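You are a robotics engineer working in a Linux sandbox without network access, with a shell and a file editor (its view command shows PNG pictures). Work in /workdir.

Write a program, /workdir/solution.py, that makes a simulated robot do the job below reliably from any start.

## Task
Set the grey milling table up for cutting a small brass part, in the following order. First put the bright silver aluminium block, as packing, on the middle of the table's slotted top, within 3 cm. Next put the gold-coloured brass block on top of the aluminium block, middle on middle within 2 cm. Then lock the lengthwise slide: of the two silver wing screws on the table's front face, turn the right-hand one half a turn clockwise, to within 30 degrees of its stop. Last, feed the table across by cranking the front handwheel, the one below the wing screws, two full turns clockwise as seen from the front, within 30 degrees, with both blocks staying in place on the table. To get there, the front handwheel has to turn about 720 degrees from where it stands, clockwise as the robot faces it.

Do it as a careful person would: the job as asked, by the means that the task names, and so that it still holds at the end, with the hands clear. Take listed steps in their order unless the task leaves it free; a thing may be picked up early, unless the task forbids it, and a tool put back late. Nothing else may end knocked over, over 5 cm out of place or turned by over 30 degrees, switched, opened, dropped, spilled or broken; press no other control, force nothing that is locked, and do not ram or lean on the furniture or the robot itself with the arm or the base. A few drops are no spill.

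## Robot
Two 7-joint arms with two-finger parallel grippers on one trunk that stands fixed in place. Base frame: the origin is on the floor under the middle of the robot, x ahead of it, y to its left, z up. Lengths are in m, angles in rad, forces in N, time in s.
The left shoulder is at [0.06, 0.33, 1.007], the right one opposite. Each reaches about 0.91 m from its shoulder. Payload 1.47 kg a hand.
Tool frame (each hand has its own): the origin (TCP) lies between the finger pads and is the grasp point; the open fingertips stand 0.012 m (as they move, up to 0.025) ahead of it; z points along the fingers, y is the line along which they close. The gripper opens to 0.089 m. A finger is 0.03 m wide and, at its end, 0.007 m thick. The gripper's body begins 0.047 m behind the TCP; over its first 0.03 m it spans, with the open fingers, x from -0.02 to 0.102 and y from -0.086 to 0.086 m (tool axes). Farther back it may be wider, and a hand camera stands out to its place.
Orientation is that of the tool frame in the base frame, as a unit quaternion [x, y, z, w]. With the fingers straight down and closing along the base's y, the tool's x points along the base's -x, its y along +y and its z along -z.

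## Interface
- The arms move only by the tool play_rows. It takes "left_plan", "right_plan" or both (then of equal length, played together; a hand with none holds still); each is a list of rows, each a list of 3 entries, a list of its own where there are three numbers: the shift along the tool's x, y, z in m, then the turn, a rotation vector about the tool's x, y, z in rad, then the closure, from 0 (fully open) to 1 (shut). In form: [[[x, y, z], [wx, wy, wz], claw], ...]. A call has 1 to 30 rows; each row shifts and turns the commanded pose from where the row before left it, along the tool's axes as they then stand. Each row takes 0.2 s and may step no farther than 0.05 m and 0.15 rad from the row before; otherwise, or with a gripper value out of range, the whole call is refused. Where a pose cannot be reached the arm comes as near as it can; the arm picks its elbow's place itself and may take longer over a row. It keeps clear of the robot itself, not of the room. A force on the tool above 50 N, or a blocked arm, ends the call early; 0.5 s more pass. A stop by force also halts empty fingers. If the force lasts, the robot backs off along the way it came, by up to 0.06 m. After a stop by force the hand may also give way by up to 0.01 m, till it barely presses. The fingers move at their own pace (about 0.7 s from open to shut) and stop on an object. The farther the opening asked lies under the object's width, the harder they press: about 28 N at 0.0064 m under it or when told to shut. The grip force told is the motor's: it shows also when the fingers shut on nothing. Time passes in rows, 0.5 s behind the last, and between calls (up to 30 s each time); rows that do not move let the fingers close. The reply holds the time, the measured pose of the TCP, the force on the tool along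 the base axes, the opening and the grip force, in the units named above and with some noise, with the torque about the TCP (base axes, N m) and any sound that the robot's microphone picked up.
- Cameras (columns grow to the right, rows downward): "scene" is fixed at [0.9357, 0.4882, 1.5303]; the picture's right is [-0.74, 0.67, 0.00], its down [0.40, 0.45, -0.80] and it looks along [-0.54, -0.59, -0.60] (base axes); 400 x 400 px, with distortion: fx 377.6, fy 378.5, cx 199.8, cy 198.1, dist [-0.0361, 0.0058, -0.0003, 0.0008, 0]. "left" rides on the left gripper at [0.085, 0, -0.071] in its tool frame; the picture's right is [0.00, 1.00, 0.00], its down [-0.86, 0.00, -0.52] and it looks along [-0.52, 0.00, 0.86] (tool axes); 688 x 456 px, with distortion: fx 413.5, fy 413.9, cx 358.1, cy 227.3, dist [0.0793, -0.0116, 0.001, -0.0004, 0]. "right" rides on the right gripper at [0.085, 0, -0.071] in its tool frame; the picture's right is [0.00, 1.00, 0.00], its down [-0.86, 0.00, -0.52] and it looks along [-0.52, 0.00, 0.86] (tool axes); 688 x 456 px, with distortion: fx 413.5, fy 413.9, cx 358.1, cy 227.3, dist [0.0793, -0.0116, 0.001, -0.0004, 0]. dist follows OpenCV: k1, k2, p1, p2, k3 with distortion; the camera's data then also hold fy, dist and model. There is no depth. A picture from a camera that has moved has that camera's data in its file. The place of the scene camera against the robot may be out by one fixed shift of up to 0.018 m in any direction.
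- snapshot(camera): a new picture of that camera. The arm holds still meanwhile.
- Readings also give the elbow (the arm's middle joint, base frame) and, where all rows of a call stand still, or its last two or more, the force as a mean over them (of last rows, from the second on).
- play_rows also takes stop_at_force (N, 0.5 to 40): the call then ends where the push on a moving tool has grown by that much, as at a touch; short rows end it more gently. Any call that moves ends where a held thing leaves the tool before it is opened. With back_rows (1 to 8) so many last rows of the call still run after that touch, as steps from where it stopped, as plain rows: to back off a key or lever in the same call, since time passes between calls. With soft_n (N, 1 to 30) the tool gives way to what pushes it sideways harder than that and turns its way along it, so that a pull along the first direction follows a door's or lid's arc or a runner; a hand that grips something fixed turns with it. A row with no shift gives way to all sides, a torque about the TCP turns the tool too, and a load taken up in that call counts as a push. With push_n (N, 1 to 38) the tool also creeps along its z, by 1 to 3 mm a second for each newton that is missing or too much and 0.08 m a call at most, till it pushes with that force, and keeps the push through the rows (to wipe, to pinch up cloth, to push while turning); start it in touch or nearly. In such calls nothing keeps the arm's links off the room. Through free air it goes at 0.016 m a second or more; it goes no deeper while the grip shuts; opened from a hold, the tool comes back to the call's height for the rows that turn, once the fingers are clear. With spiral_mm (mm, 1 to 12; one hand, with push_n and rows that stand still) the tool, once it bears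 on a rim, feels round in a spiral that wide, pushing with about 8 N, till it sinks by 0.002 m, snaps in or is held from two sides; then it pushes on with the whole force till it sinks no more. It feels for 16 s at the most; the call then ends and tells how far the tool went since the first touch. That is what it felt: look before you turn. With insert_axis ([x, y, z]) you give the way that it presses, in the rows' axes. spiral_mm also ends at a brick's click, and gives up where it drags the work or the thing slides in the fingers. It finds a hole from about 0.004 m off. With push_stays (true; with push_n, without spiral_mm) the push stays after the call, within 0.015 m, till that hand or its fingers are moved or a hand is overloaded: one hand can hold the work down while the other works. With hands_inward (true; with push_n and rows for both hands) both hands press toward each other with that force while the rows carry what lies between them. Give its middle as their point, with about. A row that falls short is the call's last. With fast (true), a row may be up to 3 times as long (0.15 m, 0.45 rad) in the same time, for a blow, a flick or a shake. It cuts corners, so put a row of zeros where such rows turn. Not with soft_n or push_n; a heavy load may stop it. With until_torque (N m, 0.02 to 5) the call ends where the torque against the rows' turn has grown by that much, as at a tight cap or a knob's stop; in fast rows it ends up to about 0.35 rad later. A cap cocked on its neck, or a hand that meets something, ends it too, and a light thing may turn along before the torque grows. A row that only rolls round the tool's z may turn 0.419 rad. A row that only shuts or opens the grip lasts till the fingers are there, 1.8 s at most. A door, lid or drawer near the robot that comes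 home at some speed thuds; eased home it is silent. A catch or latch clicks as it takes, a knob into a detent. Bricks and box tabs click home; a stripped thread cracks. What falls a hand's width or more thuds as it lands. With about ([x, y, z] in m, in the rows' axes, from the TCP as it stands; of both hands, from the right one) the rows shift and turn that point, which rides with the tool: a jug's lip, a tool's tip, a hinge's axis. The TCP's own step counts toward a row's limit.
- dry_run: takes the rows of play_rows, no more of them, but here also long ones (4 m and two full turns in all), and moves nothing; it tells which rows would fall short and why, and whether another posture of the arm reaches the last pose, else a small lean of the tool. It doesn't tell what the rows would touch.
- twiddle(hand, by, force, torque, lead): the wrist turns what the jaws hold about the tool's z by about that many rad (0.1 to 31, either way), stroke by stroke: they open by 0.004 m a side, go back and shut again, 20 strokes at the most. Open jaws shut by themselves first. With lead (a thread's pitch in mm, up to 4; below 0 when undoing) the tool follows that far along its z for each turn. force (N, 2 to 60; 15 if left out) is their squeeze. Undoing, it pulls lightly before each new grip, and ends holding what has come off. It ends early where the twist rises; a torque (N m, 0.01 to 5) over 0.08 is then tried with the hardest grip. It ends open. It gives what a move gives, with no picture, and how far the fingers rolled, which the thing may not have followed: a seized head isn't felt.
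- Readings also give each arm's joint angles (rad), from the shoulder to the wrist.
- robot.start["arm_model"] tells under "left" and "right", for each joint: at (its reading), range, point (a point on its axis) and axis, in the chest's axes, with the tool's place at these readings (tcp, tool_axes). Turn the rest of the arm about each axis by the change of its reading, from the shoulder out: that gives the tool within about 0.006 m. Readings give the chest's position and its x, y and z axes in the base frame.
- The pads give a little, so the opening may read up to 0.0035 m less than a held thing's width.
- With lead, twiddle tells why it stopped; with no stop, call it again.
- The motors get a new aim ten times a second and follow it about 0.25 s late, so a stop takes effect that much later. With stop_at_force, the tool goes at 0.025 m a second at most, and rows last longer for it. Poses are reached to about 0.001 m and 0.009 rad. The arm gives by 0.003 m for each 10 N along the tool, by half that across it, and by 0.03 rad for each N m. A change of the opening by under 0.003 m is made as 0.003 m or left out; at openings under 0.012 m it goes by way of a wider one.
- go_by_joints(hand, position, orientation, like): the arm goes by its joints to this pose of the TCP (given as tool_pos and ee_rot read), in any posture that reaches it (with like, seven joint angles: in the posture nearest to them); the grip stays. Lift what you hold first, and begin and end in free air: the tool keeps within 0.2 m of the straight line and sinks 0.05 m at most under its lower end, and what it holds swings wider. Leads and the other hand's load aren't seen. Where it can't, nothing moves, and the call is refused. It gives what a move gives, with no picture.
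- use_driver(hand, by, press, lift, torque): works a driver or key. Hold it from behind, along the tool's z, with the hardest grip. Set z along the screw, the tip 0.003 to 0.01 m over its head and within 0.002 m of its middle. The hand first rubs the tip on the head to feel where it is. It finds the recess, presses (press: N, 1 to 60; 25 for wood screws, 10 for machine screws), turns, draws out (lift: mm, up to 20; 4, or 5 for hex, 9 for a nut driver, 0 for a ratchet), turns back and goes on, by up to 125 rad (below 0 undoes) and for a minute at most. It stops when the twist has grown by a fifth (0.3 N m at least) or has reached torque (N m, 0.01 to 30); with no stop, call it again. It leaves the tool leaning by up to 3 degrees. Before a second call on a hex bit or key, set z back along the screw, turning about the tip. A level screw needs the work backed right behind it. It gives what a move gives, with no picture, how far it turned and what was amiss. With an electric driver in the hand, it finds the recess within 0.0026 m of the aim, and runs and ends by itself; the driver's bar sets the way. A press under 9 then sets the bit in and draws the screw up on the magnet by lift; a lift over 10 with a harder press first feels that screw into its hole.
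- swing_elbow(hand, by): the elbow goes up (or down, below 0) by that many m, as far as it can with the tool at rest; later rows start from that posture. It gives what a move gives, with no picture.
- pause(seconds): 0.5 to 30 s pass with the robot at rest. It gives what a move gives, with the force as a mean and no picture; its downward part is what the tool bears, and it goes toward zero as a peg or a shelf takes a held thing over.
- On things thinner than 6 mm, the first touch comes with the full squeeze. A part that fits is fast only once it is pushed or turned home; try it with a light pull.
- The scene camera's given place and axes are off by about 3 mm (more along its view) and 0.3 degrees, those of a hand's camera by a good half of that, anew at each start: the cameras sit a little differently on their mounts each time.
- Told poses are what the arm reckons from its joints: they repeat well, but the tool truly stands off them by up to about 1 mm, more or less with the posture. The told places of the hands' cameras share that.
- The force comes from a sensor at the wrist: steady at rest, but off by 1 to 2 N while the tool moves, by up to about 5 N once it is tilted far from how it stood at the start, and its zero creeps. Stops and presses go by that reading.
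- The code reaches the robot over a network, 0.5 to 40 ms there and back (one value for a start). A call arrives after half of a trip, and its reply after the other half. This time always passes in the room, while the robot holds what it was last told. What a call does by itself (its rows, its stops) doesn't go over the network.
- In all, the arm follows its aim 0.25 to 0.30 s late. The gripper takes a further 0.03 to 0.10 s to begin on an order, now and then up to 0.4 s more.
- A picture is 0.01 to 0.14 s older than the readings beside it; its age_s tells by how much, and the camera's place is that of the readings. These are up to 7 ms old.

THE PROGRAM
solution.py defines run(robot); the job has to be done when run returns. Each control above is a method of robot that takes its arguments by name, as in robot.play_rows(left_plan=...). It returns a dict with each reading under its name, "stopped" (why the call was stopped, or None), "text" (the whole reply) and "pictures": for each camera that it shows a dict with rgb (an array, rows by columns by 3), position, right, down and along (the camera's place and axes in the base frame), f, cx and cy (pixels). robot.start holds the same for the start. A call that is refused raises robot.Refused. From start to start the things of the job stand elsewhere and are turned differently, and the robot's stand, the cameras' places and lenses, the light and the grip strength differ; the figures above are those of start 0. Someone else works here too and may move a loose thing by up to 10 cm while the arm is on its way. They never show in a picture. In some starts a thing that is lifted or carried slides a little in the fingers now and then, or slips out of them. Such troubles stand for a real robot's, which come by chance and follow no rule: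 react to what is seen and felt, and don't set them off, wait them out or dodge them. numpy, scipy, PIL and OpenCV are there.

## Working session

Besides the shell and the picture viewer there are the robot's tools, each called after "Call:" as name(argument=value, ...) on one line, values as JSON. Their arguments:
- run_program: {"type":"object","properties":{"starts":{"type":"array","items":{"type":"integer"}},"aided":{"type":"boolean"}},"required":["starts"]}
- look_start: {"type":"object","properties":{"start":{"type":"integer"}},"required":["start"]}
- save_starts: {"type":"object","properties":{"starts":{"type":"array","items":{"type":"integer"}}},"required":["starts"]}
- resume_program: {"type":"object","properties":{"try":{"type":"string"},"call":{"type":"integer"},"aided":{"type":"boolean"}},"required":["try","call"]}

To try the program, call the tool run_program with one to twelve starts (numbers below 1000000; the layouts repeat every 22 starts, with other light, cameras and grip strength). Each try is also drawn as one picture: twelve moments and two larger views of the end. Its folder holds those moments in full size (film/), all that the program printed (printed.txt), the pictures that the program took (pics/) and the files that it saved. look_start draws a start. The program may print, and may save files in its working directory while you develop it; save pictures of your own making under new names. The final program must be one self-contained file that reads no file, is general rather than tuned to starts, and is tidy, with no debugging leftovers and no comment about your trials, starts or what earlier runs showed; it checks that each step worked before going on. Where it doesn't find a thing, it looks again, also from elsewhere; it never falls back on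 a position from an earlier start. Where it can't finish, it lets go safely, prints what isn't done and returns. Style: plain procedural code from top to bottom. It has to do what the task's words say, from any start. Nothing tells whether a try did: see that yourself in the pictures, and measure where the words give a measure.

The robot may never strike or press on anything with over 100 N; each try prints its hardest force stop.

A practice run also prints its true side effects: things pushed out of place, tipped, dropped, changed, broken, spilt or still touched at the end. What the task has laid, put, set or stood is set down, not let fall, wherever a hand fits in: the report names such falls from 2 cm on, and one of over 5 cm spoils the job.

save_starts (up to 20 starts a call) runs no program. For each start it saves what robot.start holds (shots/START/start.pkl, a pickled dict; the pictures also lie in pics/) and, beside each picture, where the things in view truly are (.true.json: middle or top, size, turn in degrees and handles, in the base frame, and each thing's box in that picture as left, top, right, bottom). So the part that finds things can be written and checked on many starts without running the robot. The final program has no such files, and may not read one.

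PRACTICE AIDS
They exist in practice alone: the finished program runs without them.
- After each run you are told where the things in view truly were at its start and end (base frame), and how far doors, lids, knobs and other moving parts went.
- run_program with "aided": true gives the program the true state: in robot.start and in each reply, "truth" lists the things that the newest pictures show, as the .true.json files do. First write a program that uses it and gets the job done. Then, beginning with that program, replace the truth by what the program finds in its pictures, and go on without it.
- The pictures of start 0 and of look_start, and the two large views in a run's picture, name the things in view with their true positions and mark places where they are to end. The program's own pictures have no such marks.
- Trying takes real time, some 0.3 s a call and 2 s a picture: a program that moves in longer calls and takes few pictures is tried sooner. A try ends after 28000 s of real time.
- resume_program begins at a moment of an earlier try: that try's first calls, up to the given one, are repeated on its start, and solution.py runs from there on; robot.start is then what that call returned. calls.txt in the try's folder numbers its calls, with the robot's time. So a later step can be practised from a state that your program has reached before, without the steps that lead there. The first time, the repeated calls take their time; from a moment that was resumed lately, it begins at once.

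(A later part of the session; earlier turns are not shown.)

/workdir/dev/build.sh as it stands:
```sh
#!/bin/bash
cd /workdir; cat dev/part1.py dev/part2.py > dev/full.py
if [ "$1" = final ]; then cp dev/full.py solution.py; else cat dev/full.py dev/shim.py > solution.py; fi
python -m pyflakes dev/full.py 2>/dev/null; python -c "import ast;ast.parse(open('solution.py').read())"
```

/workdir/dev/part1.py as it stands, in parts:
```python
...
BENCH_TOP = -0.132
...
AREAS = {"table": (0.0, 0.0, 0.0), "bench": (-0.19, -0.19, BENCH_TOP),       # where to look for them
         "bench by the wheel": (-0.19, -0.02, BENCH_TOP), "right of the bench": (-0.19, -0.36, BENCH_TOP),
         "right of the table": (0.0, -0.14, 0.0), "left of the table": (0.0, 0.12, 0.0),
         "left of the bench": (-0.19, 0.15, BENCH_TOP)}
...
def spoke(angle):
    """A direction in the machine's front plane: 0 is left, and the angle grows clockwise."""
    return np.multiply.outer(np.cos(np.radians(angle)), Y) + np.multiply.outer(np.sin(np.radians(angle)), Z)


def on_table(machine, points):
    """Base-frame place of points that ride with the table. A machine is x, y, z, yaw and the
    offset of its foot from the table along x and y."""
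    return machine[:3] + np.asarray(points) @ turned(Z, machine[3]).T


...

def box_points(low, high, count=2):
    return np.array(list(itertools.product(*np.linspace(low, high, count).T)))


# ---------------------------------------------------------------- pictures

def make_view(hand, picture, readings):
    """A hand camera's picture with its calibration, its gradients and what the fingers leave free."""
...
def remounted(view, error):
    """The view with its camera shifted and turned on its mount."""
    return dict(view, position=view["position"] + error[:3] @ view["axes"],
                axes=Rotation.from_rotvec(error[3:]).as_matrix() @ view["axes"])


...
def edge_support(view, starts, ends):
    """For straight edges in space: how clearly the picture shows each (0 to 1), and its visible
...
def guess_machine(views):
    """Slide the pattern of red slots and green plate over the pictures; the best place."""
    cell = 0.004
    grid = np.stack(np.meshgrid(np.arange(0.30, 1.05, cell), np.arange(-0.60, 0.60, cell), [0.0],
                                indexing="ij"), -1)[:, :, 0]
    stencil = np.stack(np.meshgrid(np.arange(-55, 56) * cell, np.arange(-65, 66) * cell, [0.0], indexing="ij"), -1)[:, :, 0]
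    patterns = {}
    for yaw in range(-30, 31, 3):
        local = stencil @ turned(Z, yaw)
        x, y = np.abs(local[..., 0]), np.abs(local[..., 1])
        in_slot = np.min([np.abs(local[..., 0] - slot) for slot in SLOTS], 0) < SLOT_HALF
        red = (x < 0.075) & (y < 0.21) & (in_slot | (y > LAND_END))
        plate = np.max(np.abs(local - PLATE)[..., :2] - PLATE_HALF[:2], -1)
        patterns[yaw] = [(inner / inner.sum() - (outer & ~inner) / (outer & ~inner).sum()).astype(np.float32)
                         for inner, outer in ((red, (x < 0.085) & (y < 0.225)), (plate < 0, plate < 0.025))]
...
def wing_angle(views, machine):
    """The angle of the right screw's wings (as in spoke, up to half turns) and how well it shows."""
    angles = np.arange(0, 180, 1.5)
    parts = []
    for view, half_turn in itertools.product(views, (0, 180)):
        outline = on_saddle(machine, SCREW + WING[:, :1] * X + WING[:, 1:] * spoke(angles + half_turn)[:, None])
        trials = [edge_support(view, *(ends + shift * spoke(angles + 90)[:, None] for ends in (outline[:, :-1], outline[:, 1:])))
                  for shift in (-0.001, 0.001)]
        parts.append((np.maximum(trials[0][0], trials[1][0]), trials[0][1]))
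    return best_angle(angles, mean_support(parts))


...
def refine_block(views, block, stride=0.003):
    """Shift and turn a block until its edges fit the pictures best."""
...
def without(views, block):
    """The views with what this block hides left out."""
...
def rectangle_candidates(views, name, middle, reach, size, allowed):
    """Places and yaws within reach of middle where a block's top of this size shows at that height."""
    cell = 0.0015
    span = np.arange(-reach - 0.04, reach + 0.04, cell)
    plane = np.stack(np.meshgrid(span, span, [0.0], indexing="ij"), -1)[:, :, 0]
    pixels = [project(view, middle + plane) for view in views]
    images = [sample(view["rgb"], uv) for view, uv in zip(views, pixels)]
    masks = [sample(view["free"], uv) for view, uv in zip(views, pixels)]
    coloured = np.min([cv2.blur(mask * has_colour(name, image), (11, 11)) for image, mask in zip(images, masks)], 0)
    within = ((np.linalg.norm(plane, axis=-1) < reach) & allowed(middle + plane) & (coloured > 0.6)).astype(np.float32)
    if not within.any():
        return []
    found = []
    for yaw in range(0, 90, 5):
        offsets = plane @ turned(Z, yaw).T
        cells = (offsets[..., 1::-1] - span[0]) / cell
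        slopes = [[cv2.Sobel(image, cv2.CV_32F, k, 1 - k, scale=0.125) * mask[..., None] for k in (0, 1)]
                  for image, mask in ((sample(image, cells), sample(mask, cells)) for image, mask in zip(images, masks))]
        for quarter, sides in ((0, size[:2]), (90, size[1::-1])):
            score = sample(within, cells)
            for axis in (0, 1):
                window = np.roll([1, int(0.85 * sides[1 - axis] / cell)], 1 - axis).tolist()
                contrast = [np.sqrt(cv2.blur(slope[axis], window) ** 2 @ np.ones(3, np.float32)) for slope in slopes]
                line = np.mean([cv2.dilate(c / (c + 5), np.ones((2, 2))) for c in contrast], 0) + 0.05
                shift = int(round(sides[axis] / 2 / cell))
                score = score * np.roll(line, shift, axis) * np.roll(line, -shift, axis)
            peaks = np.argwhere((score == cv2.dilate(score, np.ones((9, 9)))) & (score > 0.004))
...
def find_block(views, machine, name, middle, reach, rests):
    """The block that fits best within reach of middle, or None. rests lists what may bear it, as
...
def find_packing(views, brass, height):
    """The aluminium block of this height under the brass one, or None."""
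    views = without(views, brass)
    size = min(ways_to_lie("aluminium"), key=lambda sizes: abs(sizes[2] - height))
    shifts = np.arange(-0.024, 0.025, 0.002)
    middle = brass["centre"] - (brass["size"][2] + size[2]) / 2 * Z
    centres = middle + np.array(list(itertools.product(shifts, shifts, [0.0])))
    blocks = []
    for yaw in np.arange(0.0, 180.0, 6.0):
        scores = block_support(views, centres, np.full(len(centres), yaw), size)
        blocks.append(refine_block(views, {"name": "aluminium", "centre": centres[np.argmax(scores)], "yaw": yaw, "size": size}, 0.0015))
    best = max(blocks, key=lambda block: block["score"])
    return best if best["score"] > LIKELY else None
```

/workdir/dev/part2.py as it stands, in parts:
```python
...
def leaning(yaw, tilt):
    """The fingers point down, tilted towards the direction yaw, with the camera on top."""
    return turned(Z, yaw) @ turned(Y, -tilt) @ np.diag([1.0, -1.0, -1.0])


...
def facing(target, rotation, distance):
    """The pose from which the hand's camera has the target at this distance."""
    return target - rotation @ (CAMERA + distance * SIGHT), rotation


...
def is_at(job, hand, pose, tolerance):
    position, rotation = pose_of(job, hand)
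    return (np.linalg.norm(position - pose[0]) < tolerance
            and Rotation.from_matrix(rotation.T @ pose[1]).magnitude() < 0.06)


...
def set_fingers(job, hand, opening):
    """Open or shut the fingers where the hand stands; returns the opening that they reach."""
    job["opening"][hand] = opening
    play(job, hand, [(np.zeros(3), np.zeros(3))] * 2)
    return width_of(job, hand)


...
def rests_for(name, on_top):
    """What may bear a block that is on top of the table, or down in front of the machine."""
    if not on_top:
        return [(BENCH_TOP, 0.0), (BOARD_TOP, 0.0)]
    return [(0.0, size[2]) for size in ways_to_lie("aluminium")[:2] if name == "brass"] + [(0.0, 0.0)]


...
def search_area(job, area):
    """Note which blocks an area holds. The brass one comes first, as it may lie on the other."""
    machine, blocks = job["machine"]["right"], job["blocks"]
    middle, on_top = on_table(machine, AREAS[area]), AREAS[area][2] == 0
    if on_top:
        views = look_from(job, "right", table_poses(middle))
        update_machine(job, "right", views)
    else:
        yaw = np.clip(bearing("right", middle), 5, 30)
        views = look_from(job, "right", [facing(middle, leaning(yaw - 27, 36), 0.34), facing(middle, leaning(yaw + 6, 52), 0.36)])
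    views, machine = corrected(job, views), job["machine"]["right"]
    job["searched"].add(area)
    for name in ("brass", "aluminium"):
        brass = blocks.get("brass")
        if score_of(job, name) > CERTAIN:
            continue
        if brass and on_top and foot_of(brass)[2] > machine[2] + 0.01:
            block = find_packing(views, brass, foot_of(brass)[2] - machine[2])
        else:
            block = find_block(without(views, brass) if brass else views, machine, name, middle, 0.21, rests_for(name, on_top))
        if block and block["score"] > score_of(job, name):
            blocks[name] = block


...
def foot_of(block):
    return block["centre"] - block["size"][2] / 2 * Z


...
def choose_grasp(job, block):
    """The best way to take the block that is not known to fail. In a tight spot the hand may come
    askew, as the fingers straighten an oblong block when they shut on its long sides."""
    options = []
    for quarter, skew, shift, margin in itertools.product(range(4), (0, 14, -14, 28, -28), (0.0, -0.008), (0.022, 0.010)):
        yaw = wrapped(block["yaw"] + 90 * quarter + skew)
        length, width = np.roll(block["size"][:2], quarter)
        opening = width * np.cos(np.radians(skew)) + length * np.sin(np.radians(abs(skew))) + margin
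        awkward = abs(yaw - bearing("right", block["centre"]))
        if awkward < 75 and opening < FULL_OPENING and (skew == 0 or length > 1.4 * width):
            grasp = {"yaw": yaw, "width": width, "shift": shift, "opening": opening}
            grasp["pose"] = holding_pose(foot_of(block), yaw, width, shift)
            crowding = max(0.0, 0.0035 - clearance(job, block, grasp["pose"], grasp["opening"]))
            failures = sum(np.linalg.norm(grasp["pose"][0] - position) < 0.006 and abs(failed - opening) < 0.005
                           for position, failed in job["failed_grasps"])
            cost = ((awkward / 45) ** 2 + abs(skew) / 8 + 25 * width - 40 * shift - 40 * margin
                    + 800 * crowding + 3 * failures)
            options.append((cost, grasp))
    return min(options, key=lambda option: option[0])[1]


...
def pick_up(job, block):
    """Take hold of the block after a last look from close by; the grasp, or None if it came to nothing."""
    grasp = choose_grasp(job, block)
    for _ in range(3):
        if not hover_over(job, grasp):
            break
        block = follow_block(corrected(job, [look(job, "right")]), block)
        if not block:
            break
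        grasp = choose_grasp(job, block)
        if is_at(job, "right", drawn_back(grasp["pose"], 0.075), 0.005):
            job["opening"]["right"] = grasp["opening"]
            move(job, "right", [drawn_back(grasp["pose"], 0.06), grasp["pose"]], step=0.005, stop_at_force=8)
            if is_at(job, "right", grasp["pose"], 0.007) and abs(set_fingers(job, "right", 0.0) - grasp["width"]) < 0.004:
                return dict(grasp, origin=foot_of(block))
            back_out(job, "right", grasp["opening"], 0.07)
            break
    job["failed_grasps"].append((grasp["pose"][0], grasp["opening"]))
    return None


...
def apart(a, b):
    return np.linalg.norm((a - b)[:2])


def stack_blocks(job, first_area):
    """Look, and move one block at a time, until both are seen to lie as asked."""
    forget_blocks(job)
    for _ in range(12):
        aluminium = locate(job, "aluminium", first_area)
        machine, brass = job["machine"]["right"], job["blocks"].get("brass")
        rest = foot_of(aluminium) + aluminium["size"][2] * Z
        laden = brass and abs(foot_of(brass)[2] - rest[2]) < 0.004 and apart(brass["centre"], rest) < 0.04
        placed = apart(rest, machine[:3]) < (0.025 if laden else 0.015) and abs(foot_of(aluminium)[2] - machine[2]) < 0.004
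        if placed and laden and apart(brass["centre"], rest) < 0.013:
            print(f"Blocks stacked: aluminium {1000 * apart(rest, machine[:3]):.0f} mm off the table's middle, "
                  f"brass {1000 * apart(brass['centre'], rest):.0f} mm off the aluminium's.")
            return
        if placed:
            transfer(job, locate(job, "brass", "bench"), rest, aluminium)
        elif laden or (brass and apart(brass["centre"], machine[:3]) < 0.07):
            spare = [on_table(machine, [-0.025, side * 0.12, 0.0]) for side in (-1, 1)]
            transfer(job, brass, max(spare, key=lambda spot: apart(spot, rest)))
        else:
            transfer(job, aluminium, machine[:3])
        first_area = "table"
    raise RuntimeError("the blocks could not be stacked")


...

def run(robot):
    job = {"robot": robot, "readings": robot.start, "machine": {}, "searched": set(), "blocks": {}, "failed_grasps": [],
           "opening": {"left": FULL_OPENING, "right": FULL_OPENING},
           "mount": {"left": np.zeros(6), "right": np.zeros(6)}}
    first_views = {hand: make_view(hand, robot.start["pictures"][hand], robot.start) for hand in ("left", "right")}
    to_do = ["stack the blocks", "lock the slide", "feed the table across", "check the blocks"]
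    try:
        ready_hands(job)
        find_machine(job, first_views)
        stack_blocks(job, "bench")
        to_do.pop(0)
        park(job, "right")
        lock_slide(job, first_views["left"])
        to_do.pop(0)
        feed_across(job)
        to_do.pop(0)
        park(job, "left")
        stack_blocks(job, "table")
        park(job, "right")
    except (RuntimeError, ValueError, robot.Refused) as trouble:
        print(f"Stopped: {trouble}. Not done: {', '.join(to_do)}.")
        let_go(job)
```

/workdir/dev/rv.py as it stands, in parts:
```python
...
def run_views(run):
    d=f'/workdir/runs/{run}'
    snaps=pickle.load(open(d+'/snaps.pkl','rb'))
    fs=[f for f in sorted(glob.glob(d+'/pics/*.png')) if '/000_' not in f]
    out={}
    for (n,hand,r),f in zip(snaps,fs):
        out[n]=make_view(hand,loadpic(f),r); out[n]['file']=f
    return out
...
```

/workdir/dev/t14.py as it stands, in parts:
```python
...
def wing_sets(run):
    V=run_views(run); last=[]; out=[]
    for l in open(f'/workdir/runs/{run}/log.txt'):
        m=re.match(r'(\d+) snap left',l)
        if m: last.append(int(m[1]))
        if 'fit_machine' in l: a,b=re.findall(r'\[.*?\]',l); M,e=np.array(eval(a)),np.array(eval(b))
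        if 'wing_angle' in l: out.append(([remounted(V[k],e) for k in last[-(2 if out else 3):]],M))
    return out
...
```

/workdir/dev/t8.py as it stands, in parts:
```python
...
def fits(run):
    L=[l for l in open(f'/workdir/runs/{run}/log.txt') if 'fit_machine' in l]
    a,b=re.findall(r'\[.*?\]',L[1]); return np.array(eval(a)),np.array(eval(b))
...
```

```bash
cd /workdir/dev && cp part1.py part1.bak && cp part2.py part2.bak && python - <<'E'
def sub(p,old,new):
    assert p.count(old)==1,old
    return p.replace(old,new)
p=open('part1.py').read()
p=sub(p,'''def box_points(low, high, count=2):
    return np.array(list(itertools.product(*np.linspace(low, high, count).T)))
''','''def box_points(low, high, count=2):
    return np.array(list(itertools.product(*np.linspace(low, high, count).T)))


def level_grid(xs, ys):
    return np.stack(np.meshgrid(xs, ys, [0.0], indexing="ij"), -1)[:, :, 0]
''')
p=sub(p,'''    grid = np.stack(np.meshgrid(np.arange(0.30, 1.05, cell), np.arange(-0.60, 0.60, cell), [0.0],
                                indexing="ij"), -1)[:, :, 0]
    stencil = np.stack(np.meshgrid(np.arange(-55, 56) * cell, np.arange(-65, 66) * cell, [0.0], indexing="ij"), -1)[:, :, 0]
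''','''    grid = level_grid(np.arange(0.30, 1.05, cell), np.arange(-0.60, 0.60, cell))
    stencil = level_grid(np.arange(-55, 56) * cell, np.arange(-65, 66) * cell)
''')
p=sub(p,'''    plane = np.stack(np.meshgrid(span, span, [0.0], indexing="ij"), -1)[:, :, 0]
''','''    plane = level_grid(span, span)
''')
p=sub(p,'''        trials = [edge_support(view, *(ends + shift * spoke(angles + 90)[:, None] for ends in (outline[:, :-1], outline[:, 1:])))
                  for shift in (-0.001, 0.001)]
''','''        faces = [outline + shift * spoke(angles + 90)[:, None] for shift in (-0.001, 0.001)]
        trials = [edge_support(view, face[:, :-1], face[:, 1:]) for face in faces]
''')
p=sub(p,'''        slopes = [[cv2.Sobel(image, cv2.CV_32F, k, 1 - k, scale=0.125) * mask[..., None] for k in (0, 1)]
                  for image, mask in ((sample(image, cells), sample(mask, cells)) for image, mask in zip(images, masks))]
''','''        aligned = [(sample(image, cells), sample(mask, cells)) for image, mask in zip(images, masks)]
        slopes = [[cv2.Sobel(image, cv2.CV_32F, k, 1 - k, scale=0.125) * mask[..., None] for k in (0, 1)]
                  for image, mask in aligned]
''')
p=sub(p,'''        blocks.append(refine_block(views, {"name": "aluminium", "centre": centres[np.argmax(scores)], "yaw": yaw, "size": size}, 0.0015))
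''','''        guess = {"name": "aluminium", "centre": centres[np.argmax(scores)], "yaw": yaw, "size": size}
        blocks.append(refine_block(views, guess, 0.0015))
''')
open('part1.py','w').write(p)
p=open('part2.py').read()
p=sub(p,'''facing(middle, leaning(yaw - 27, 36), 0.34), facing(''','''facing(middle, leaning(yaw - 27, 36), 0.34),
                                         facing(''')
p=sub(p,'''            block = find_block(without(views, brass) if brass else views, machine, name, middle, 0.21, rests_for(name, on_top))
''','''            unhidden = without(views, brass) if brass else views
            block = find_block(unhidden, machine, name, middle, 0.21, rests_for(name, on_top))
''')
p=sub(p,'''    for quarter, skew, shift, margin in itertools.product(range(4), (0, 14, -14, 28, -28), (0.0, -0.008), (0.022, 0.010)):
''','''    for quarter, skew, shift, margin in itertools.product(range(4), range(-28, 29, 14), (0.0, -0.008), (0.022, 0.010)):
''')
p=sub(p,'''            if is_at(job, "right", grasp["pose"], 0.007) and abs(set_fingers(job, "right", 0.0) - grasp["width"]) < 0.004:
''','''            arrived = is_at(job, "right", grasp["pose"], 0.007)
            if arrived and abs(set_fingers(job, "right", 0.0) - grasp["width"]) < 0.004:
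''')
p=sub(p,'''        placed = apart(rest, machine[:3]) < (0.025 if laden else 0.015) and abs(foot_of(aluminium)[2] - machine[2]) < 0.004
''','''        on_top = abs(foot_of(aluminium)[2] - machine[2]) < 0.004
        placed = on_top and apart(rest, machine[:3]) < (0.025 if laden else 0.015)
''')
p=sub(p,'''def run(robot):
''','''def run(robot):
    """The right hand stacks the blocks; the left hand works the wing screw and the handwheel."""
''')
open('part2.py','w').write(p)
E
./build.sh final; awk 'length>120' ../solution.py; grep -nE 'open\(|pickle|truth|_log|import ' ../solution.py; python - <<'E'
import sys; sys.path.insert(0,'/workdir/dev')
from t14 import *
run='020_start204'; V=run_views(run); M,e=fits(run); ks=list(V)
print(guess_machine([V[ks[0]]]))
vs=[remounted(V[k],e) for k in ks[3:5]]
print(find_block(vs,M,'brass',on_table(M,AREAS['bench']),0.21,[(BENCH_TOP,0)]))
vs=[remounted(V[k],e) for k in ks[-2:]]; b=find_block(vs,M,'brass',M[:3],0.21,[(0,0.03)]); print(b,find_packing(vs,b,0.03))
print([wing_angle(*x) for x in wing_sets(run)])
E
md5sum ../solution.py
```

```text
6:import itertools
8:import cv2
9:import numpy as np
10:from scipy.ndimage import gaussian_filter1d
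11:from scipy.optimize import least_squares
12:from scipy.spatial.transform import Rotation
[ 0.708 -0.004  1.02   0.     0.     0.   ]
{'name': 'brass', 'centre': array([ 0.5099, -0.1098,  0.8914]), 'yaw': np.float64(0.9), 'size': array([0.05 , 0.025, 0.025]), 'score': np.float64(0.7385296100867382)}
{'name': 'brass', 'centre': array([0.7208, 0.0002, 1.0534]), 'yaw': np.float64(52.7), 'size': array([0.05 , 0.025, 0.025]), 'score': np.float64(0.7294784519426688)} {'name': 'aluminium', 'centre': array([ 0.7212, -0.0005,  1.0259]), 'yaw': np.float64(116.39999999999999), 'size': array([0.06, 0.04, 0.03]), 'score': np.float64(0.8635011509807002)}
[(np.float64(172.5), np.float64(0.8433556022104225)), (np.float64(34.5), np.float64(0.7717530761211298)), (np.float64(157.5), np.float64(0.7656298310505758))]
de33f9a015d1a2567fd146f5824b5a75  ../solution.py
```

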